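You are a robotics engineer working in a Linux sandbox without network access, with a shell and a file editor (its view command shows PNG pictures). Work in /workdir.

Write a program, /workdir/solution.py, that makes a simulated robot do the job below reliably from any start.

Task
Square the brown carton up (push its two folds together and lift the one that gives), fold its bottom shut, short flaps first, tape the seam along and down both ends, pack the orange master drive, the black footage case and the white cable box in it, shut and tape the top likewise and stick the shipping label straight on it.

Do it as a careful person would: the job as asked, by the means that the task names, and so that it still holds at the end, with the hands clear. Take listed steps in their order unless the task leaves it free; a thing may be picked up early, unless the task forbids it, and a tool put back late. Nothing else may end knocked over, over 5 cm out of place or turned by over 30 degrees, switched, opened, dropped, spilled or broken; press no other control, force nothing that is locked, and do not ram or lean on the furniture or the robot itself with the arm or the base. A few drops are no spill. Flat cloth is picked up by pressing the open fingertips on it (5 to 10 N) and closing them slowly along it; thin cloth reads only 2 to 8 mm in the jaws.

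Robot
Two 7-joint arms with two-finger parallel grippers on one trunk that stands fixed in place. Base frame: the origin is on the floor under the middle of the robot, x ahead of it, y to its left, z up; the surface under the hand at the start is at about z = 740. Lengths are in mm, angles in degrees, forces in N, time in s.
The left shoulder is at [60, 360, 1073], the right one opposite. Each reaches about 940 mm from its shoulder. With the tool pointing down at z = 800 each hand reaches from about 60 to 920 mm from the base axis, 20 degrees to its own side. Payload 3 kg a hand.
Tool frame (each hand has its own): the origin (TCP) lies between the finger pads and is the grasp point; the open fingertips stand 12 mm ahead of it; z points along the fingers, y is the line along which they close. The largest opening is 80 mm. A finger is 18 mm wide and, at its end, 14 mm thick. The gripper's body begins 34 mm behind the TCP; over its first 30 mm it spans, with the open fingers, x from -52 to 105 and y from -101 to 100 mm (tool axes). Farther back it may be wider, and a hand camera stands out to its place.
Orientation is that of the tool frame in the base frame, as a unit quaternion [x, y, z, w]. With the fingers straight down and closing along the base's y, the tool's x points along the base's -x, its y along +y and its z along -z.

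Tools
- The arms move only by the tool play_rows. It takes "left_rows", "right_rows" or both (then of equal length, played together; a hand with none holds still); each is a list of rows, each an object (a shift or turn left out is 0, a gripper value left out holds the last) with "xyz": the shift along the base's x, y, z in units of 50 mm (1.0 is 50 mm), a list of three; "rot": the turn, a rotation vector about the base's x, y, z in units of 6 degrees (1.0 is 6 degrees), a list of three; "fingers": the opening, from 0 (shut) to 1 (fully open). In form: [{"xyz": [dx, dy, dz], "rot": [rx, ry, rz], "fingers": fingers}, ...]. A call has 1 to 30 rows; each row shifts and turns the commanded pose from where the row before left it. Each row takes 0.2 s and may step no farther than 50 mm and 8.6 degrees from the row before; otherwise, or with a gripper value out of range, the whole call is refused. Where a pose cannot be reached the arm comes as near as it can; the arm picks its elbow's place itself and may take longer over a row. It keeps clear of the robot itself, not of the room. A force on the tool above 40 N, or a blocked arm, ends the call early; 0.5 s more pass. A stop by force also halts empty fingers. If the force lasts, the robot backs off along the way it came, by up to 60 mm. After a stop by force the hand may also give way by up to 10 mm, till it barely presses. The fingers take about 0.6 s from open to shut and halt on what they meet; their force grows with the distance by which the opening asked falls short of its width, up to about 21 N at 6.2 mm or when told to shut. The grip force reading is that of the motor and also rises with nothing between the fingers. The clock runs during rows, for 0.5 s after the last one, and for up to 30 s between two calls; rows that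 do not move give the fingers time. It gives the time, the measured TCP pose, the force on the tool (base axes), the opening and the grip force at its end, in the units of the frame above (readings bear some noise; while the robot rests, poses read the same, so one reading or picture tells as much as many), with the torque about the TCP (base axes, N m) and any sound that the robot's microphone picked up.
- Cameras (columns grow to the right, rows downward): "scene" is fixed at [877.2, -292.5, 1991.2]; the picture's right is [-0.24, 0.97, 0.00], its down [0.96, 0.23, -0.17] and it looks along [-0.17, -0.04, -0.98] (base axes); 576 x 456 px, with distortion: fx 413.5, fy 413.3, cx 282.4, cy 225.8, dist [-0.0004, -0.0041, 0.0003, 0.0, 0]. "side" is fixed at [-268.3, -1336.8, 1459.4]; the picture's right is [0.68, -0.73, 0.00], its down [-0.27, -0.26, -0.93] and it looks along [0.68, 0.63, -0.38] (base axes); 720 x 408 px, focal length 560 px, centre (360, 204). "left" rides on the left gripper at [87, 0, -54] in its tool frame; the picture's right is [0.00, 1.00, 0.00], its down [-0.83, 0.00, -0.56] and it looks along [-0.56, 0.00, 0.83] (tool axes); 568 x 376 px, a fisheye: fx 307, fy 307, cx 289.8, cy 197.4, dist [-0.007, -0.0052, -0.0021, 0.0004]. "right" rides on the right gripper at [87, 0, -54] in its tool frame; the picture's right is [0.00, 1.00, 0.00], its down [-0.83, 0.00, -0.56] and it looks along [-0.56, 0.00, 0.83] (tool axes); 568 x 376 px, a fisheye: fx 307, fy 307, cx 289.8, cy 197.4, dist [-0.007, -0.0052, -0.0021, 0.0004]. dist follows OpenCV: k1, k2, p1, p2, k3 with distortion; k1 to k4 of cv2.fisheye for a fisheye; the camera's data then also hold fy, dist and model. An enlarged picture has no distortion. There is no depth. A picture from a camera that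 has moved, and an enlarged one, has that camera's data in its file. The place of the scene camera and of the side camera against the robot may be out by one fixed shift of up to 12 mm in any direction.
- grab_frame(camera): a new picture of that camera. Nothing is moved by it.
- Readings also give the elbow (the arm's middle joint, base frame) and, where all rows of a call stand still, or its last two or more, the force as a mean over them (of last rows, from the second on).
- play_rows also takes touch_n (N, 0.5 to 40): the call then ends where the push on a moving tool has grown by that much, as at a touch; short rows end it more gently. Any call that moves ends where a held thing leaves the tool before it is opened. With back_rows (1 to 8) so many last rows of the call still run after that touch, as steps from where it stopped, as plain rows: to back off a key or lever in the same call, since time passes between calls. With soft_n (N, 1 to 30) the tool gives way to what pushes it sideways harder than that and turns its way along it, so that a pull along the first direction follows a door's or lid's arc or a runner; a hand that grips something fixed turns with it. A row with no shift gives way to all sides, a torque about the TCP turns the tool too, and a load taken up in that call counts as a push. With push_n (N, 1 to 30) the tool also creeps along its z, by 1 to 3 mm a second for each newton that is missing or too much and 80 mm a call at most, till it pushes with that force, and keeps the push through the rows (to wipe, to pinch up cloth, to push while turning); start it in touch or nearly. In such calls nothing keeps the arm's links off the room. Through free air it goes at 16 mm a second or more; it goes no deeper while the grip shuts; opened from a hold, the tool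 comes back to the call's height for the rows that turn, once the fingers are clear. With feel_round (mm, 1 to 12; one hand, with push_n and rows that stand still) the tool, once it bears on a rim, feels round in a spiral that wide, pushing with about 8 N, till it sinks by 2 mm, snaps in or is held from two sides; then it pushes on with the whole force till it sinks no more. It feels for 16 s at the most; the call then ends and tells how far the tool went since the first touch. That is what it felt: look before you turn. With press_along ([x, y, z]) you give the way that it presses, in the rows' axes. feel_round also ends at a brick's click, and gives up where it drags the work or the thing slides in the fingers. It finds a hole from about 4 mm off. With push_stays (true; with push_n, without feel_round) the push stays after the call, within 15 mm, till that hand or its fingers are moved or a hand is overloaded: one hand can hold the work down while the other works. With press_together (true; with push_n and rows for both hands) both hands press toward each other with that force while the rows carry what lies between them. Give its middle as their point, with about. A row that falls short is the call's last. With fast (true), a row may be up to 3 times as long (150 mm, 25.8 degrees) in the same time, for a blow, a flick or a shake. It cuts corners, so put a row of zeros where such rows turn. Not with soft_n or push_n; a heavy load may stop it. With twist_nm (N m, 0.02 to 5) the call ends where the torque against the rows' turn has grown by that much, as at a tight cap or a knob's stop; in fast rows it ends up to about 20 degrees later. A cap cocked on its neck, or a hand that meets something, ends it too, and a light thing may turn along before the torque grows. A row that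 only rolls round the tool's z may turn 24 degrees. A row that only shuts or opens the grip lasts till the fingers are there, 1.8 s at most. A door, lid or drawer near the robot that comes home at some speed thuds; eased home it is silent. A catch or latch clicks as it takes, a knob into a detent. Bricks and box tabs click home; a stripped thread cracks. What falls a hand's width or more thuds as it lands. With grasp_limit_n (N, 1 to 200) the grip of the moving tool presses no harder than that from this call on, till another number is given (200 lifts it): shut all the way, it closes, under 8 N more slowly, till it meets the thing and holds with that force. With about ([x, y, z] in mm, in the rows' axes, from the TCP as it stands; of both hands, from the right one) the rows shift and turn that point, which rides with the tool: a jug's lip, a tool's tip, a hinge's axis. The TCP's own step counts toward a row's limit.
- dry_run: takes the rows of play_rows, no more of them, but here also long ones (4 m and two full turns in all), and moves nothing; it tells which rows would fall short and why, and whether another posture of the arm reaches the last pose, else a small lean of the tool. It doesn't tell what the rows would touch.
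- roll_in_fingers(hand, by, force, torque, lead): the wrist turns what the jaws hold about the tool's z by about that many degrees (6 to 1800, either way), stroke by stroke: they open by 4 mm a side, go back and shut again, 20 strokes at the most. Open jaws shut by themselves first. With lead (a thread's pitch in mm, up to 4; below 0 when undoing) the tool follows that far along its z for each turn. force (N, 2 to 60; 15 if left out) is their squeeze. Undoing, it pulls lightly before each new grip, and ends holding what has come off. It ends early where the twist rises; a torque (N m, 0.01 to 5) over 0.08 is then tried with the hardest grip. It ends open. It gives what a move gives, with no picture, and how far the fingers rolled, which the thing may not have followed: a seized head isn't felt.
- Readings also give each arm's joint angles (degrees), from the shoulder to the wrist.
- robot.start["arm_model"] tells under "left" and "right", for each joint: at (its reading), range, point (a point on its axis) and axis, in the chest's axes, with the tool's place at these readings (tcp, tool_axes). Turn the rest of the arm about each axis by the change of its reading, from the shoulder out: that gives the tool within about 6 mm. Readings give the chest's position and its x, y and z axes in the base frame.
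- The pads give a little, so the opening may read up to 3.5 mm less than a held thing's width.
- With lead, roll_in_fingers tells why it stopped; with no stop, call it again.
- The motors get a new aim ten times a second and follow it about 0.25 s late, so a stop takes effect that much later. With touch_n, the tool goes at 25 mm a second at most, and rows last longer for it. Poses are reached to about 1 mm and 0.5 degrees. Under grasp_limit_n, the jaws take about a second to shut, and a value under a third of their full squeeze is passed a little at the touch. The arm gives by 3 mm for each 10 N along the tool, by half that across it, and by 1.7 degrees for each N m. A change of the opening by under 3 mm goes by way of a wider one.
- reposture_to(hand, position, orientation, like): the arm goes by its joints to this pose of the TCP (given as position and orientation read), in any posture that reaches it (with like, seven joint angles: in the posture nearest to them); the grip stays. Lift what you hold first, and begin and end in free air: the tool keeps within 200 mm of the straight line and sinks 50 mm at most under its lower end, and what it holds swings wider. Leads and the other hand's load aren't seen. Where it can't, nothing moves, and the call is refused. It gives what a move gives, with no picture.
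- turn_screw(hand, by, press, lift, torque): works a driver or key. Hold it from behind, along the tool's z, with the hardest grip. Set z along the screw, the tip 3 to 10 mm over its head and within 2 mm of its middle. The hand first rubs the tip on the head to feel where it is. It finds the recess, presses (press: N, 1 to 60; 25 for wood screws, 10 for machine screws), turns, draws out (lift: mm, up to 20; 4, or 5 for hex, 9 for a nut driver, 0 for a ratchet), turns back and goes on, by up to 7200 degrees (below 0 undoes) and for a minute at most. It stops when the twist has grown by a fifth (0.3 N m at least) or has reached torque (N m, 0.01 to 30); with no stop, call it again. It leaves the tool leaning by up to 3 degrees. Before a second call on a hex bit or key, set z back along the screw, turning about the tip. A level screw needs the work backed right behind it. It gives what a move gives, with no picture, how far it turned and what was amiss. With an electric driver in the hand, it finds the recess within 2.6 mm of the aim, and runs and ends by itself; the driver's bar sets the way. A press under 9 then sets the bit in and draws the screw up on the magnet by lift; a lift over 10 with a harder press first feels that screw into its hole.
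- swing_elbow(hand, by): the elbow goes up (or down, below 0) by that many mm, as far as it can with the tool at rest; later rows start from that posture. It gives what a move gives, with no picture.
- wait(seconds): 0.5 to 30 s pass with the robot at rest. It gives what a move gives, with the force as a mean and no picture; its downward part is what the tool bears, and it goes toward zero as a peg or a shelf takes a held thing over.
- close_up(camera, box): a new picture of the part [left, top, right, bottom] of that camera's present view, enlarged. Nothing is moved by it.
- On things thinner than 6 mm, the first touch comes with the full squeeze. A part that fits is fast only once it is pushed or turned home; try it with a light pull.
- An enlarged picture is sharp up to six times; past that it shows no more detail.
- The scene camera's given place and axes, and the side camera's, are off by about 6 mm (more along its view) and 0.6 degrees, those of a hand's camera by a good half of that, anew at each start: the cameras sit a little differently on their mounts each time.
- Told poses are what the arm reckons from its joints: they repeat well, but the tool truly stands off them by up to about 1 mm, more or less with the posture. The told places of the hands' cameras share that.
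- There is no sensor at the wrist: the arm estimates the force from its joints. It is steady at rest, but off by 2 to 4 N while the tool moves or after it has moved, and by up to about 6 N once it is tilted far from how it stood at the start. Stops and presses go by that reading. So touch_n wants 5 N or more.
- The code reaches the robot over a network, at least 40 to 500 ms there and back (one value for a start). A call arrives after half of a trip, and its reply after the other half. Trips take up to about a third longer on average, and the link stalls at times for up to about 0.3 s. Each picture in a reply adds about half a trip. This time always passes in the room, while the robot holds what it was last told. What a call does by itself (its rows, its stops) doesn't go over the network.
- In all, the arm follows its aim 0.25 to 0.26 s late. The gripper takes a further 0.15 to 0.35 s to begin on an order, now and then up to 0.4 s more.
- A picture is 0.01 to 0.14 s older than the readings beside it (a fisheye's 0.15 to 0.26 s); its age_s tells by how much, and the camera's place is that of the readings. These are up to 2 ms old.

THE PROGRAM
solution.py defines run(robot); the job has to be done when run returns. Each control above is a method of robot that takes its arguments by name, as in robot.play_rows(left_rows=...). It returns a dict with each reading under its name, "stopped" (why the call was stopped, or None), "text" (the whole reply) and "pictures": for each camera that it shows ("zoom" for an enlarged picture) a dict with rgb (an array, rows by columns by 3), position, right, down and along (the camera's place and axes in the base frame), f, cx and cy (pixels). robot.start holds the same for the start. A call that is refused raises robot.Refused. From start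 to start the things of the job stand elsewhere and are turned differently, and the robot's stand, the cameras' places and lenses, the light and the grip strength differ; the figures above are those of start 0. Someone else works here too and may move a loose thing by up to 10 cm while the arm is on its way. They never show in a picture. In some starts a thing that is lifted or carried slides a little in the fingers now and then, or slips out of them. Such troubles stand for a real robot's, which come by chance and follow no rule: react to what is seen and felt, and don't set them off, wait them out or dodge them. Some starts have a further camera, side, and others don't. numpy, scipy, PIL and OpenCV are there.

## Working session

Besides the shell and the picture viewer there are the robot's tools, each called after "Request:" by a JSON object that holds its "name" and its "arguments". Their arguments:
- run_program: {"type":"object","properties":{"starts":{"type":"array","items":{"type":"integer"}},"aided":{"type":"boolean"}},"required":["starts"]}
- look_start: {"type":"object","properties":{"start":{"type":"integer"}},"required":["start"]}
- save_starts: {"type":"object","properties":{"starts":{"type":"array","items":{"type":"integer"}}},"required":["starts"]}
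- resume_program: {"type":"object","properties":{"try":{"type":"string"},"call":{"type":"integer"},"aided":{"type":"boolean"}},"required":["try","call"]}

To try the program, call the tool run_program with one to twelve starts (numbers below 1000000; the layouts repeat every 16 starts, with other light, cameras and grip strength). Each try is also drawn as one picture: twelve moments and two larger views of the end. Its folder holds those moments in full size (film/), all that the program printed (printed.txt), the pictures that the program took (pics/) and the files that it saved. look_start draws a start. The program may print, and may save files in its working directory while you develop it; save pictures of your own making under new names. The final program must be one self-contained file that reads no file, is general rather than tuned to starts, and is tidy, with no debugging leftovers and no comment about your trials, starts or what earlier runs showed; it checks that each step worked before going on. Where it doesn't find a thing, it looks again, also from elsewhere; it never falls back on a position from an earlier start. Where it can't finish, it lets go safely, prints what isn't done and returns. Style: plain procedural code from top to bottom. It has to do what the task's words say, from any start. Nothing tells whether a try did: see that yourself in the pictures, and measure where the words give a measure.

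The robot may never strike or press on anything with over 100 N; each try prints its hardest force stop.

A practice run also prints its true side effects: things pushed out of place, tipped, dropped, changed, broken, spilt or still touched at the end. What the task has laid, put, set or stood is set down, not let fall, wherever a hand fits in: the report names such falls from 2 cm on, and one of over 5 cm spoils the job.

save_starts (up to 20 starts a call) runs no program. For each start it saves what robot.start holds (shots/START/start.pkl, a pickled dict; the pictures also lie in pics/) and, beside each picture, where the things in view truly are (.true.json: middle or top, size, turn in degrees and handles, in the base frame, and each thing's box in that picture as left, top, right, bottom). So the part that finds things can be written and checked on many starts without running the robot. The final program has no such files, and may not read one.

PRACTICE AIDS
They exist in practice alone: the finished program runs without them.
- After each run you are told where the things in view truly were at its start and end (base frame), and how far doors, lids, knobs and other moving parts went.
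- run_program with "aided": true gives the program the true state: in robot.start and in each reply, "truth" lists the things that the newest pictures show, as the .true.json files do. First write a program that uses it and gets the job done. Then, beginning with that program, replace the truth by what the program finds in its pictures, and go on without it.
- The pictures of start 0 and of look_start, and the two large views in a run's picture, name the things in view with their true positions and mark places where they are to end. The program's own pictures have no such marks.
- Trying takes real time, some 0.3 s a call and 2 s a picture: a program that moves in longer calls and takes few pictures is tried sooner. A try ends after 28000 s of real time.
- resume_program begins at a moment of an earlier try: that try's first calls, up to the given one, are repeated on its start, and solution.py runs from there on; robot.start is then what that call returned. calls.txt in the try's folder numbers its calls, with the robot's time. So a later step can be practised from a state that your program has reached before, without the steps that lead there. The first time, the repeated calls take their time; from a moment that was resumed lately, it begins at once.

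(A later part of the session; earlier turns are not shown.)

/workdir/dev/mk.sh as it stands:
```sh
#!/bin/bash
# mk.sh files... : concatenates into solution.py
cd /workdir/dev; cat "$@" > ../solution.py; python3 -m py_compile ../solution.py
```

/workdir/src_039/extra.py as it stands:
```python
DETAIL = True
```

```bash
cd /workdir && ls && ls src && wc -l src/*.py && cat mk.sh && cat src/extra.py
```

```text
__pycache__
dev
mk.sh
pics
runs
shots
solution.py
src
src_034
src_039
src_041
src_052
src_055
src_062
src_063b
src_064
start0
tools
a_base.py
b_motion.py
c_vision.py
d_find.py
dbg.py
e_carton.py
extra.py
f_tape.py
g_pack.py
h_label.py
z_run.py
  104 src/a_base.py
  196 src/b_motion.py
  172 src/c_vision.py
  338 src/d_find.py
  104 src/dbg.py
  295 src/e_carton.py
   25 src/extra.py
  233 src/f_tape.py
  180 src/g_pack.py
  105 src/h_label.py
   53 src/z_run.py
 1805 total
#!/bin/bash
# mk.sh final | mk.sh LAST [run step] : builds solution.py
cd /workdir/src
if [ "$1" = final ]; then cat [a-z]_*.py | grep -v '#D$' > ../solution.py
else (cat [a-z]_*.py dbg.py; echo "LAST = ${1:-99}"; [ -n "$2" ] && echo "RESUME = ('$2', $3)" || echo "RESUME = None"; [ -f extra.py ] && cat extra.py) > ../solution.py
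[ -n "$2" ] && grep "^== $3 " ../runs/$2/log.txt
fi; python3 -m py_compile ../solution.py
import random, sys
_call = call
DROPS = {4: ['out', 'out', 'back'], 10: ['out', 'out', 'back']}
_step = dbg_step
def dbg_step(n, name): D['step'] = n; return _step(n, name)
def call(control, **a):
    f = sys._getframe(); names = []
    while f: names.append(f.f_code.co_name); f = f.f_back
    todo = DROPS.get(D.get('step'), [])
    if control == 'play_rows' and todo and 'roller' in names:
        rows = a['right_rows']; far = sum(np.linalg.norm(r['xyz']) for r in rows) * 50 / len(rows) > 10.5; dy = sum(r['xyz'][1] for r in rows) * 50
        if far and ((todo[0] == 'out' and dy > 100) or (todo[0] == 'back' and dy < -80)):
            k = random.Random(os.urandom(8)).randint(5, len(rows) - 4) if todo.pop(0) == 'out' else random.Random(os.urandom(8)).randint(len(rows) - 7, len(rows) - 1)
            r = _call('play_rows', right_rows=rows[:k] + [dict(x, fingers=0.6) for x in (rows[k:] + [{}, {}])[:3]])
            state['aim']['right'] = measured('right'); note(f'FORCED {k}/{len(rows)}', 'r')
            raise Unfinished('forced drop')
    return _call(control, **a)
_succeeds = succeeds
def succeeds(name, step, *a):
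    while True:
        n = len(DROPS.get(D.get('step'), []))
        ok = _succeeds(name, step, *a)
        if ok or n == len(DROPS.get(D.get('step'), [])): return ok
        if not _succeeds('let go', let_go): return False
        v = look(); cv2.imwrite(f"drop{D['n']:03d}.jpg", look_closer(v, vec(*state['carton'][:2], 780) + (0, -120, 0), 400)['rgb'][..., ::-1])
```

```bash
cd /workdir && cat src/f_tape.py
```

```text
# ---------------------------------------------------------------- taping

def overturn(pose, most=120):
    """By how much the pose would take the right hand's last joint more than so far from its middle."""
    return wrist_turn('right', pose) - np.clip(wrist_turn('right', pose), -most, most)


def overreach(pose):
    """By how much the pose is too far out for the right arm."""
    x, y, z = (vec(*SHOULDER['right'], SHOULDER_Z) - pose[0]) @ pose[1]
    return max(np.hypot(np.hypot(x, y) - 88, z + 210) - 690, 0)


def aloft(pose):
    """A pose within reach, above this one, that has the gun clear of the carton's flaps."""
    high = vec(*pose[0][:2], pose[0][2] + 265), pose[1]
    return moved(high, -1.3 * overreach(high) * X)


def gun_grips(stance):
    """Grips that keep the hand's body off the gun: point and rotation in its axes, width, and whether the grip bears it."""
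    for turn, lean, tilt in product(range(0, 360, 45), range(-45, 46, 15), (-12, 0, 12)):
        rotation = gun_axes(stance).T @ rot(X, tilt) @ rot(Y, lean) @ rot(Z, turn) @ DOWN
        places = [(KNOB, 23, False)] if stance == READY and lean == tilt == 0 else []
        if turn % 180 == 0 and stance[1]:
            places += [(ROLL - 36 * rotation[:, 2], 55, True), (ROLLER, 55, False), (HANDLE, 26, False)]
        elif turn % 180 == 0:
            places += [(0 * X, 23, True), (2 * HANDLE, 23, False)]
        for point, width, bears in places:
            x, _, z = ((np.vstack(gun_parts()) - point) @ rotation).T
            if not np.any((z < -32 - 0.13 * np.abs(x)) & (x > -55) & (x < 115)):
                yield point, rotation, width, bears


def on_gun(spot, stance, grip):
    return pose_at(spot, gun_points(stance, grip[0]) + (ground(spot) - MAT) * Z, gun_axes(stance) @ grip[1])


def tow_gun():
    """Pulls the pinched gun off the carton and toward its place."""
    away, home = state['gun'] - state['carton'], state['gun place'] - state['gun']
    shift('right', vec(*away[:2], 0) * 20 / np.linalg.norm(away[:2]), step=8)
    shift('right', vec(*home[:2], 0) * min(1, 150 / np.linalg.norm(home[:2])), step=12)


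def carry_gun(stance, goal, grip):
    """Lifts the gun and sets it down at its place in the goal stance, as nearly as the arm allows."""
    level, place = (stance[0], 0), state['gun place']
    end = vec(*at(place, 35 * (goal != stance) * Y)[:2], place[2] + 180 * (stance == ON_BACK))
    end[2] += overturn(on_gun(end, level, grip))
    end[0] -= 1.3 * overreach(on_gun(end, goal, grip))
    last = on_gun(end, goal, grip)
    go('right', moved(state['aim']['right'], 130 * Z), aloft(state['aim']['right']), step=25)
    swing_to('right', aloft(on_gun(end, level, grip)))
    go('right', moved(last, 150 * Z), moved(last, 20 * Z), step=25, turn=6)
    touch('right', -20 * Z, step=1.5)


def fetch_gun(stance, goal):
    """Takes a dropped gun where the hand has most room. Carries it to its place if that grip bears it, else tows it."""
    blocks = fixtures()[:2] + item_blocks() + [carton_block(state['carton']), (state['mat'], 2000, 2000, MAT - 8)]

    def merit(grip):
        pose, home = on_gun(state['gun'], stance, grip), on_gun(state['gun place'], stance, grip)
        return (min(clearance(hand_points(pose, grip[2] + 25), blocks), 14) - overreach(moved(pose, 130 * Z)) / 2
                - abs(overturn(pose, 150)) - 8 * np.hypot(*pose[1][:2, 2]) - (abs(overturn(home)) / 20 if grip[3] else 8))

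    grip = max(gun_grips(stance), key=merit)
    first, (_, _, width, bears) = on_gun(state['gun'], stance, grip), grip
    dbg('fetch', stance, goal, fm(grip[0]), 'z' + fm(first[1][:, 2], 1), f"turn {wrist_turn('right', first):.0f}", round(merit(grip)))  #D
    require(merit(grip) > -20, 'the hand cannot get at the tape gun')
    move(gate('right'), step=49, grip=width + 25)
    swing_to('right', aloft(first))
    go('right', moved(first, 130 * Z), step=25)
    touch('right', -130 * Z, step=5, push=12)
    require(measured('right')[0][2] - first[0][2] < 10, 'the hand met something on its way to the tape gun')
    if bears:
        grasp('right', 'tape gun', width, width + 25)
        carry_gun(stance, goal, grip)
        del state['held']['right']
    else:
        fingers(0, 'right')
        tow_gun()
    note('set', 'r', q=True)  #D
    fingers(width + 25, 'right')
    shift('right', -45 * state['aim']['right'][1][:, 2], step=5)
    go('right', aloft(state['aim']['right']), may_stop=True)


def ready_gun(shapes):
    """Finds the carton and the tape gun. A dropped gun is laid back as it lay: stood on edge if upturned, and then tipped over."""
    for _ in range(8):
        find_carton(*shapes)
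        stance = find_gun()
        if 'tape gun' not in state['lifted']:
            state['gun place'] = state['gun']
        offset = state['gun'] - state['gun place']
        in_place = np.linalg.norm(offset[:2]) < 25 and abs(wrap(offset[2])) < 10
        if stance == READY and in_place:
            return state['lifted'].discard('tape gun')
        fetch_gun(stance, (stance[0] / 2, 0) if stance[1] else ON_NOSE if in_place else stance)
    raise Unfinished('the tape gun could not be laid ready')


def take_gun():
    """Grasps the handle with one finger up against the roll, which keeps the gun from turning in the jaws."""
    def on_handle(x, height=0):
        return pose_at(state['gun'], (x, 0, GUN_Z + height), DOWN)

    move(gate('right'), {'right': on_handle(-3, 200)}, {'right': on_handle(-3, 50)}, grip=46)
    check_unmoved('tape gun')
    go('right', on_handle(-3), step=12)
    fingers(28, 'right')
    go('right', on_handle(GUN_GRIP + 3), step=2)
    grasp('right', 'tape gun', 23, 46)
    state['held']['right']['pose'] = pose_at(state['gun place'], (GUN_GRIP - 1, 0, GUN_Z), DOWN)
    state['lifted'].add('tape gun')
    dbg_gun()  #D
    position, rotation = on_handle(GUN_GRIP, 120)
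    go('right', (position, rotation), (vec(540, position[1], GUN_Z + 330), rotation), step=30)


def run_tape(spot, top):
    """Holds the long flaps shut with the left hand, and rolls tape up the far end, along the seam and down the near end."""
    end, along, reach = HALF_LONG + CARD, rot(Z, spot[2]) @ X, ROLLER - GUN_GRIP * X
    on_both = pose_at(spot, *by_tips(vec(-68, 0, top + 4.5), rot(Z, -35) @ rot(Y, -30) @ DOWN))
    on_one = pose_at(spot, *by_tips(vec(0, 70, top + 4), rot(X, -26) @ rot(Z, -90) @ DOWN))

    def gun_pose(x, z, lean, y=-5):
        """The pose that has the roller's axle at x along the seam and z above the top, the handle leaning toward the robot."""
        axes = rot(Y, -lean) @ np.column_stack([-Z, X, -Y])
        return pose_at(spot, vec(x, y, top + z) - axes @ reach, axes @ DOWN)

    def roller(*stages, **options):
        if DETAIL: return dbg_roller(stages, options, gun_pose, spot, top, reach)  #D
        go('right', *(gun_pose(*stage) for stage in stages), **options)

    move(gate('left'), step=49, grip=76)
    reposture('left', moved(on_both, 150 * Z), (45, 30, 10, 85, -35, 45, 55))
    go('left', moved(on_both, 70 * Z))
    check_unmoved('carton')
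    go('left', moved(on_both, -8.5 * Z), step=6)
    note('held', 'l', q=True)  #D
    take_gun()

    roller((-20, 70, 0, -180), (60, 50, 0), (end + 10, 35, 0), (end + 32, 10, -4), (end + 24, -44, -4), step=25, turn=6)
    state['heard'] = ''
    for depth in (7, 14, 22, 32):
        roller((end - depth, -44, -4), (end - depth, -35, -4), step=3)
        if 'rip' in state['heard']:
            break
    note(f'pressed {depth}', q=True)  #D
    require('rip' in state['heard'], 'the tape did not take on the far end')
    roller((end - depth, -14, -4), (end + 8, -6, -2), step=4)
    roller((end + 13, 6, 12), (end + 12, 9, 30), (end, 16, 35), step=4, turn=4)
    note('free', 'r')  #D
    downward = dict(push_n=10, press_along=[0, 0, -1])
    roller((end - 14, 7, 35), (end - 35, 7, 30), (end - 65, 10, 12), step=4, turn=3)
    roller((15, 10, 12), step=4, **downward)
    note('mid', 'r')  #D

    go('left', moved(on_both, 40 * Z), moved(on_both, rot(Z, spot[2]) @ (-20, 90, 50)), moved(on_one, 25 * Z), step=25)
    go('left', moved(on_one, -8 * Z), step=3)
    note('side', q=True)  #D
    roller((6 - end, 10, 12), step=4, **downward)
    reach[0] += measured('right')[0][2] - gun_pose(0, ROLLER_RADIUS, 12)[0][2]
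    state['aim']['right'] = gun_pose(6 - end, ROLLER_RADIUS - 3, 12)
    note(f"top reach {reach[0]:.1f}", 'r', q=True)  #D
    roller((3 - end, 9, 30), (-end, 9, 45), step=10, turn=4)
    roller((-end - 6, 13, 55), (-end - 16, 5, 66), (-end - 20, -5, 88), (-end - 22, -10, 100), step=10, turn=4)
    note('near', q=True)  #D
    inward = dict(push_n=float(np.clip(7 - force('right') @ along, 4, 15)), press_along=along.tolist())
    rest = measured('right')[0][2] - gun_pose(0, -44, 100)[0][2]
    for stroke, step in ((2, 0.25), (rest, 4)):
        n = len(state['heard'])  #D
        shift('right', -stroke * Z, step=step, **inward)
        note(f"down {inward['push_n']:.0f} {rest:.0f} " + state['heard'][n:], 'r'); dbg_gun()  #D
    state['aim']['right'] = measured('right')
    state['begun'].add('tape')
    wall = (measured('right')[0] - gun_pose(0, -45, 100)[0]) @ along

    dbg('heard', state['heard'].replace('rip', 'r').replace(', ', ''))  #D
    state['heard'] = ''
    roller((wall - 1, -45, 87), (wall - 1, -45, 73), (wall, -45, 60), step=10, turn=4)
    for depth, lean in ((2, 45), (4, 38), (6, 30)):
        if 'snap' not in state['heard']:
            roller((wall + depth, -45, lean), step=10, turn=4)
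            note(f'cut {lean} wall {wall + end:.1f}', 'r')  #D
    roller((wall - 35, -46, 40), step=6)
    roller((wall - 40, 40, 28), (-100, 30, 0, -220), step=30, turn=6)
    dbg('rips', state['heard'].count('rip'), 'snaps', state['heard'].count('snap'))  #D
    shift('left', vec(0, 40, 100))
    shift('left', vec(0, 250, 100), may_stop=True)
    put_back('right')
    state['lifted'].discard('tape gun')


def is_taped(top):
    """Looks with the right hand's camera whether the tape runs all along the seam and down both ends."""
    def view_from(x, height, yaw, point, radius):
        pose = pose_at(spot, (x, 0, top + height), rot(Z, yaw) @ DOWN)
        swing_to('right', moved(pose, (150 - height) * Z))
        go('right', pose)
        view = look_closer(look('right'), at(spot, point), radius)
        shift('right', (150 - height) * Z, may_stop=True)
        return view

    spot, contrasts = lengthwise(), []
    along = tape_contrast(look(), seam_places(top), X)
    move(gate('right'), step=49, grip=80)
    if along.min() < 0.1:
        along = np.maximum(along, tape_contrast(view_from(-60, 170, 0, top * Z, 130), seam_places(top), X))
    for end in (-1, 1):
        place = vec(end * (HALF_LONG + CARD), 0, top - 28)
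        contrasts += [*tape_contrast(view_from(150 * end, 30, 75 * (end + 1), place, 70), [place], Z)]
    dbg(f'   tape end -1 {contrasts[0]:.2f} along {along.min():.2f}\n   tape end 1 {contrasts[1]:.2f}')  #D
    return min(*along, *contrasts) > 0.05


def tape_seam(middle):
    top, shapes = middle + LONG_CREASE + CARD / 2, [standing_shape(middle, 90, angle) for angle in (90, SPRUNG_ANGLE)]
    ready_gun(shapes)
    if 'tape' in state['begun'] and is_taped(top):
        return
    if not near(state['carton'], taping_spot(middle), 15, 6):
        shove_carton(middle, taping_spot(middle))
        find_carton(*shapes)
    park()
    run_tape(lengthwise(), top)
    find_carton(*shapes)
    require(is_taped(top), 'the tape does not run along the seam and down both ends')
```

```bash
cd /workdir && cat src/a_base.py src/b_motion.py
```

```text
"""Squares up a flat carton, shuts and tapes its bottom, packs it, shuts and tapes its top and labels it.

Lengths are in mm, angles in degrees. A pose is (position, rotation matrix); a spot is (x, y, yaw) on the table.
"""
import re
from functools import partial
from itertools import product

import cv2
import numpy as np
from scipy.ndimage import map_coordinates
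from scipy.optimize import least_squares, minimize
from scipy.spatial.transform import Rotation

X, Y, Z = np.eye(3)
DOWN = np.diag([-1.0, 1.0, -1.0])
SIDE = {'left': 1, 'right': -1}
SHOULDER, SHOULDER_Z = {'left': (60, 360), 'right': (60, -360)}, 1073

TABLE, MAT = 740.0, 744.0
MAT_SIZE = (370, 960)

# The carton: card thickness, half its inside, half its walls' height (to the long and the short flaps' creases).
CARD = 3.6
HALF_LONG, HALF_SHORT = 120.0, 85.0
LONG_CREASE, SHORT_CREASE, FLAP = 51.0, 47.0, 85.0
FLAT_SIZE = (2 * (HALF_LONG + HALF_SHORT), 2 * (LONG_CREASE + FLAP))
LYING_ANGLE, SPRUNG_ANGLE = 70, 55  # where the opened walls and the folded long flaps spring back to

# Height of the walls' middle as the carton lies on a long wall or a short one, or stands on flaps or on its bottom.
ON_LONG_WALL = MAT + HALF_SHORT + CARD
ON_SHORT_WALL = MAT + HALF_LONG + CARD
ON_FLAPS = MAT + LONG_CREASE + FLAP
ON_BOTTOM = MAT + LONG_CREASE + CARD / 2

ITEMS = {
    'orange master drive': dict(size=(105, 56, 22), tone='warm', sticker=36),
    'black footage case': dict(size=(85, 50, 24), tone='dark', sticker=31),
    'white cable box': dict(size=(110, 52, 32), tone='bright', sticker=0),
}
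CARRY_Z = ON_BOTTOM + LONG_CREASE + FLAP + 48
LABEL_SIZE, LABEL_TAB, LABEL_Z = (114, 76), 38, 819.0
FINGER_FACE = np.array([9.0, 0.0, 2.0])

# Parts of the tape gun, seen from a point on its handle: x toward the roller, y toward the roll.
ROLLER, ROLL, KNOB, HANDLE = np.array([[178.0, -35, 0], [73, 25, 0], [73, 25, 40], [-49.5, 0, 0]])
ROLLER_RADIUS, ROLL_RADIUS, ROLL_WIDTH, GUN_GRIP, GUN_Z = 12.0, 54.0, 50.0, 11.0, 768.0
# The ways that it can lie: how far it is rolled about its handle, and how steeply it then rises toward the roller.
READY, ON_ROLL, ON_NOSE, ON_BACK, UPSIDE_DOWN = (0, 0), (-90, 21), (-90, -50), (90, 7), (180, 0)
PROPPED = (-90, 3), (-90, -15), (-90, -32)
STANCES = READY, ON_ROLL, ON_NOSE, ON_BACK, UPSIDE_DOWN, *PROPPED

state = {}


class Unfinished(Exception):
    """A step could not be done."""


# ---------------------------------------------------------------- geometry

def vec(*values):
    return np.array(values, float)


def rot(axis, angle):
    return Rotation.from_rotvec(np.radians(angle) * np.asarray(axis, float) / np.linalg.norm(axis)).as_matrix()


def sin(angle):
    return np.sin(np.radians(angle))


def cos(angle):
    return np.cos(np.radians(angle))


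def wrap(angle, period=360):
    return (angle + period / 2) % period - period / 2


def at(spot, points):
    """Points given in a spot's own axes, in the base frame."""
    c, s = cos(spot[2]), sin(spot[2])
    return np.asarray(points, float) @ np.array([[c, s, 0], [-s, c, 0], [0, 0, 1]]) + (spot[0], spot[1], 0)


def within(spot, points):
    """Points of the base frame in a spot's own axes."""
    return (np.asarray(points, float) - (spot[0], spot[1], 0)) @ rot(Z, spot[2])


def pose_at(spot, position, rotation):
    return at(spot, position), rot(Z, spot[2]) @ rotation


def near(spot, other, distance, angle):
    return np.linalg.norm(spot[:2] - other[:2]) < distance and abs(wrap(spot[2] - other[2], 180)) < angle


def block(length, width, *heights):
    """Corners of a centred rectangle at each of the heights."""
    return np.array([(i * length / 2, j * width / 2, z) for z in heights for i in (-1, 1) for j in (-1, 1)])


# ---------------------------------------------------------------- moving

def call(control, **arguments):
    reply = getattr(state['robot'], control)(**arguments)
    if control not in ('grab_frame', 'close_up'):
        state.update(reply=reply, views={})
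    state['heard'] += str(reply.get('heard', ''))
    dbg_reply(control, reply)  #D
    return reply


def require(condition, trouble):
    if not condition:
        raise Unfinished(trouble)


def measured(hand):
    reply = state['reply']
    return vec(*reply[hand + '_position']), Rotation.from_quat(reply[hand + '_orientation']).as_matrix()


def force(hand):
    return vec(*state['reply'][hand + '_wrist_force'])


def opening(hand):
    return state['reply'][hand + '_opening']


def moved(pose, offset):
    return pose[0] + offset, pose[1]


def by_tips(position, rotation):
    """The pose that has the fingertips at the position."""
    return position - 12 * rotation[:, 2], rotation


def raised(poses, height):
    return {hand: moved(pose, height * Z) for hand, pose in poses.items()}


def leg(start, end):
    """The shift and the rotation vector from pose to pose."""
    return end[0] - start[0], Rotation.from_matrix(end[1] @ start[1].T).as_rotvec(degrees=True)


def stride(starts, ends, step, turn):
    """How many such steps and turns it takes the hands from these poses to those."""
    legs = [leg(starts[hand], ends[hand]) for hand in ends]
    return max(1, int(np.ceil(np.max(np.linalg.norm(legs, axis=-1) / (step, turn)))))


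def part_way(start, end, part):
    offset, angle = leg(start, end)
    return start[0] + part * offset, Rotation.from_rotvec(part * angle, degrees=True).as_matrix() @ start[1]


def rows_for(hand, track, grip):
    width = {} if grip is None else {'fingers': (grip[hand] if isinstance(grip, dict) else grip) / 80}
    legs = [leg(start[hand], end[hand]) for start, end in zip([state['aim'], *track], track)]
    return [{'xyz': (offset / 50).tolist(), 'rot': (angle / 6).tolist(), **width} for offset, angle in legs]


def move(*ways, step=40, turn=8, grip=None, may_stop=False, **options):
    """Takes the hands through the ways, each a pose for every moving hand. Tells whether they got to the end.

    A row that an arm misses by only a little is passed over.
    """
    track = []
    for starts, ends in zip([state['aim'], *ways], ways):
        parts = np.linspace(0, 1, stride(starts, ends, step, turn) + 1)[1:]
        track += [{hand: part_way(starts[hand], ends[hand], part) for hand in ends} for part in parts]
    while track:
        rows = {hand + '_rows': rows_for(hand, track[:30], grip) for hand in ways[0]}
        reply = call('play_rows', **rows, **options)
        short = next((key for key in reply if 'out of reach' in key), None)
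        if reply['stopped'] or short:
            state['aim'].update({hand: measured(hand) for hand in (SIDE if reply['stopped'] else ways[0])})
            done = 0 if reply['stopped'] else int(re.search(r'\d+', reply[short])[0])
            if done and stride(state['aim'], track[done - 1], 7, 3) == 1:
                return done == len(track) or move(*track[done:], step=49, grip=grip, may_stop=may_stop, **options)
            require(may_stop, reply['stopped'] or short)
            return False
        state['aim'].update(track[:30][-1])
        track = track[30:]
    return True


def go(hand, *poses, **options):
    return move(*({hand: pose} for pose in poses), **options)


def shift(hand, offset, **options):
    return go(hand, moved(state['aim'][hand], offset), **options)


def fingers(width, *hands, **options):
    return move({hand: state['aim'][hand] for hand in hands}, grip=width, **options)


def touch(hand, offset, step=1.0, push=6):
    """Creeps by the offset at most. Tells whether the hand met something."""
    return not shift(hand, offset, step=step, touch_n=push, may_stop=True)


def reposture(hand, pose, like):
    reply = call('reposture_to', hand=hand, position=pose[0].tolist(), like=list(like),
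                 orientation=Rotation.from_matrix(pose[1]).as_quat().tolist())
    state['aim'][hand] = measured(hand) if reply['stopped'] else pose
    require(not reply['stopped'], reply['stopped'])


def bearing(hand, position):
    return np.degrees(np.arctan2(position[1] - SHOULDER[hand][1], position[0] - SHOULDER[hand][0]))


def wrist_turn(hand, pose):
    """How far the last joint is from the middle of its range, with the downward hand at the pose and the elbow up."""
    yaw = np.degrees(np.arctan2(-pose[1][0, 1], pose[1][1, 1]))
    return wrap(SIDE[hand] * (yaw - bearing(hand, pose[0])) + 45)


def swing_to(hand, pose):
    """Takes the downward hand to the pose by its joints, so that the elbow ends up high."""
    reposture(hand, pose, (-SIDE[hand] * bearing(hand, pose[0]), 15, 0, 100, 0, 60, wrist_turn(hand, pose) - 45))


def gate(*hands):
    """High poses beside the work, on the way to and from the parking places."""
    return {hand: (vec(440, SIDE[hand] * 540, 1120), rot(Z, SIDE[hand] * 25) @ DOWN) for hand in hands}


def parking(hand):
    """The pose and posture that steps begin with: out of sight, or high above the work if the hand's camera gives the overview."""
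    if hand == state['overview']:
        return (vec(470, -110, 1430), rot(Y, 8) @ DOWN), (28, 11, 0, 47, 5, 130, 32)
    return (vec(150, SIDE[hand] * 740, 1120), rot(Z, SIDE[hand] * 75) @ DOWN), (-74, -30, 0, 140, 0, 70, 0)


def is_parked(hand):
    return np.linalg.norm(state['aim'][hand][0] - parking(hand)[0][0]) < 10


def park():
    hands = [hand for hand in SIDE if not is_parked(hand)]
    for hand, pose in gate(*hands).items():
        if state['reply'][hand + '_joint angles'][6] < -120:
            swing_to(hand, pose)
    if hands:
        move(gate(*hands), {hand: parking(hand)[0] for hand in hands}, step=49, may_stop=True)
    for hand in hands:
        reposture(hand, *parking(hand))


def grasp(hand, name, width, release):
    """Shuts the fingers on a thing of that width, and notes where it lies and how wide to open them again."""
    fingers(0, hand, grasp_limit_n=200)
    note('grasp', hand[0])  #D
    state['held'][hand] = dict(pose=state['aim'][hand], posture=state['reply'][hand + '_joint angles'], width=width, release=release)
    require(abs(opening(hand) - width + 1) < 5, f'the {name} is not in the hand')


def carries(hand):
    """Whether the hand has lifted a thing and still has it."""
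    held = state['held'].get(hand)
    return held and abs(opening(hand) - held['width']) < 8 and np.linalg.norm(state['aim'][hand][0] - held['pose'][0]) > 5


def put_back(hand):
    """Sets what the hand holds down where it was taken from."""
    held = state['held'][hand]
    pose = held['pose']
    reposture(hand, moved(pose, 280 * Z), held['posture'])
    go(hand, moved(pose, 60 * Z), step=30)
    if go(hand, moved(pose, 14 * Z), step=10, may_stop=True):
        touch(hand, -14 * Z, step=1.5)
    fingers(held['release'], hand, may_stop=True)
    del state['held'][hand]
    go(hand, moved(state['aim'][hand], pose[1] @ (14, 0, -5)), moved(pose, 200 * Z), step=25, may_stop=True)


def let_go():
    """Backs both hands off the work, puts back what they hold and parks them."""
    state['held'] = {hand: state['held'][hand] for hand in SIDE if carries(hand)}
    for hand in ('right', 'left'):
        if hand not in state['held']:
            fingers(min(opening(hand) + 30, 80), hand, may_stop=True)
        position, rotation = state['aim'][hand]
        clear = position - 15 * rotation[:, 2] + 5 * Z
        rise = max((1180 if hand in state['held'] else 1060) - clear[2], 30)
        go(hand, (clear, rotation), (clear + rise * Z, rotation), step=15, may_stop=True)
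    for hand in list(state['held']):
        put_back(hand)
    park()
```

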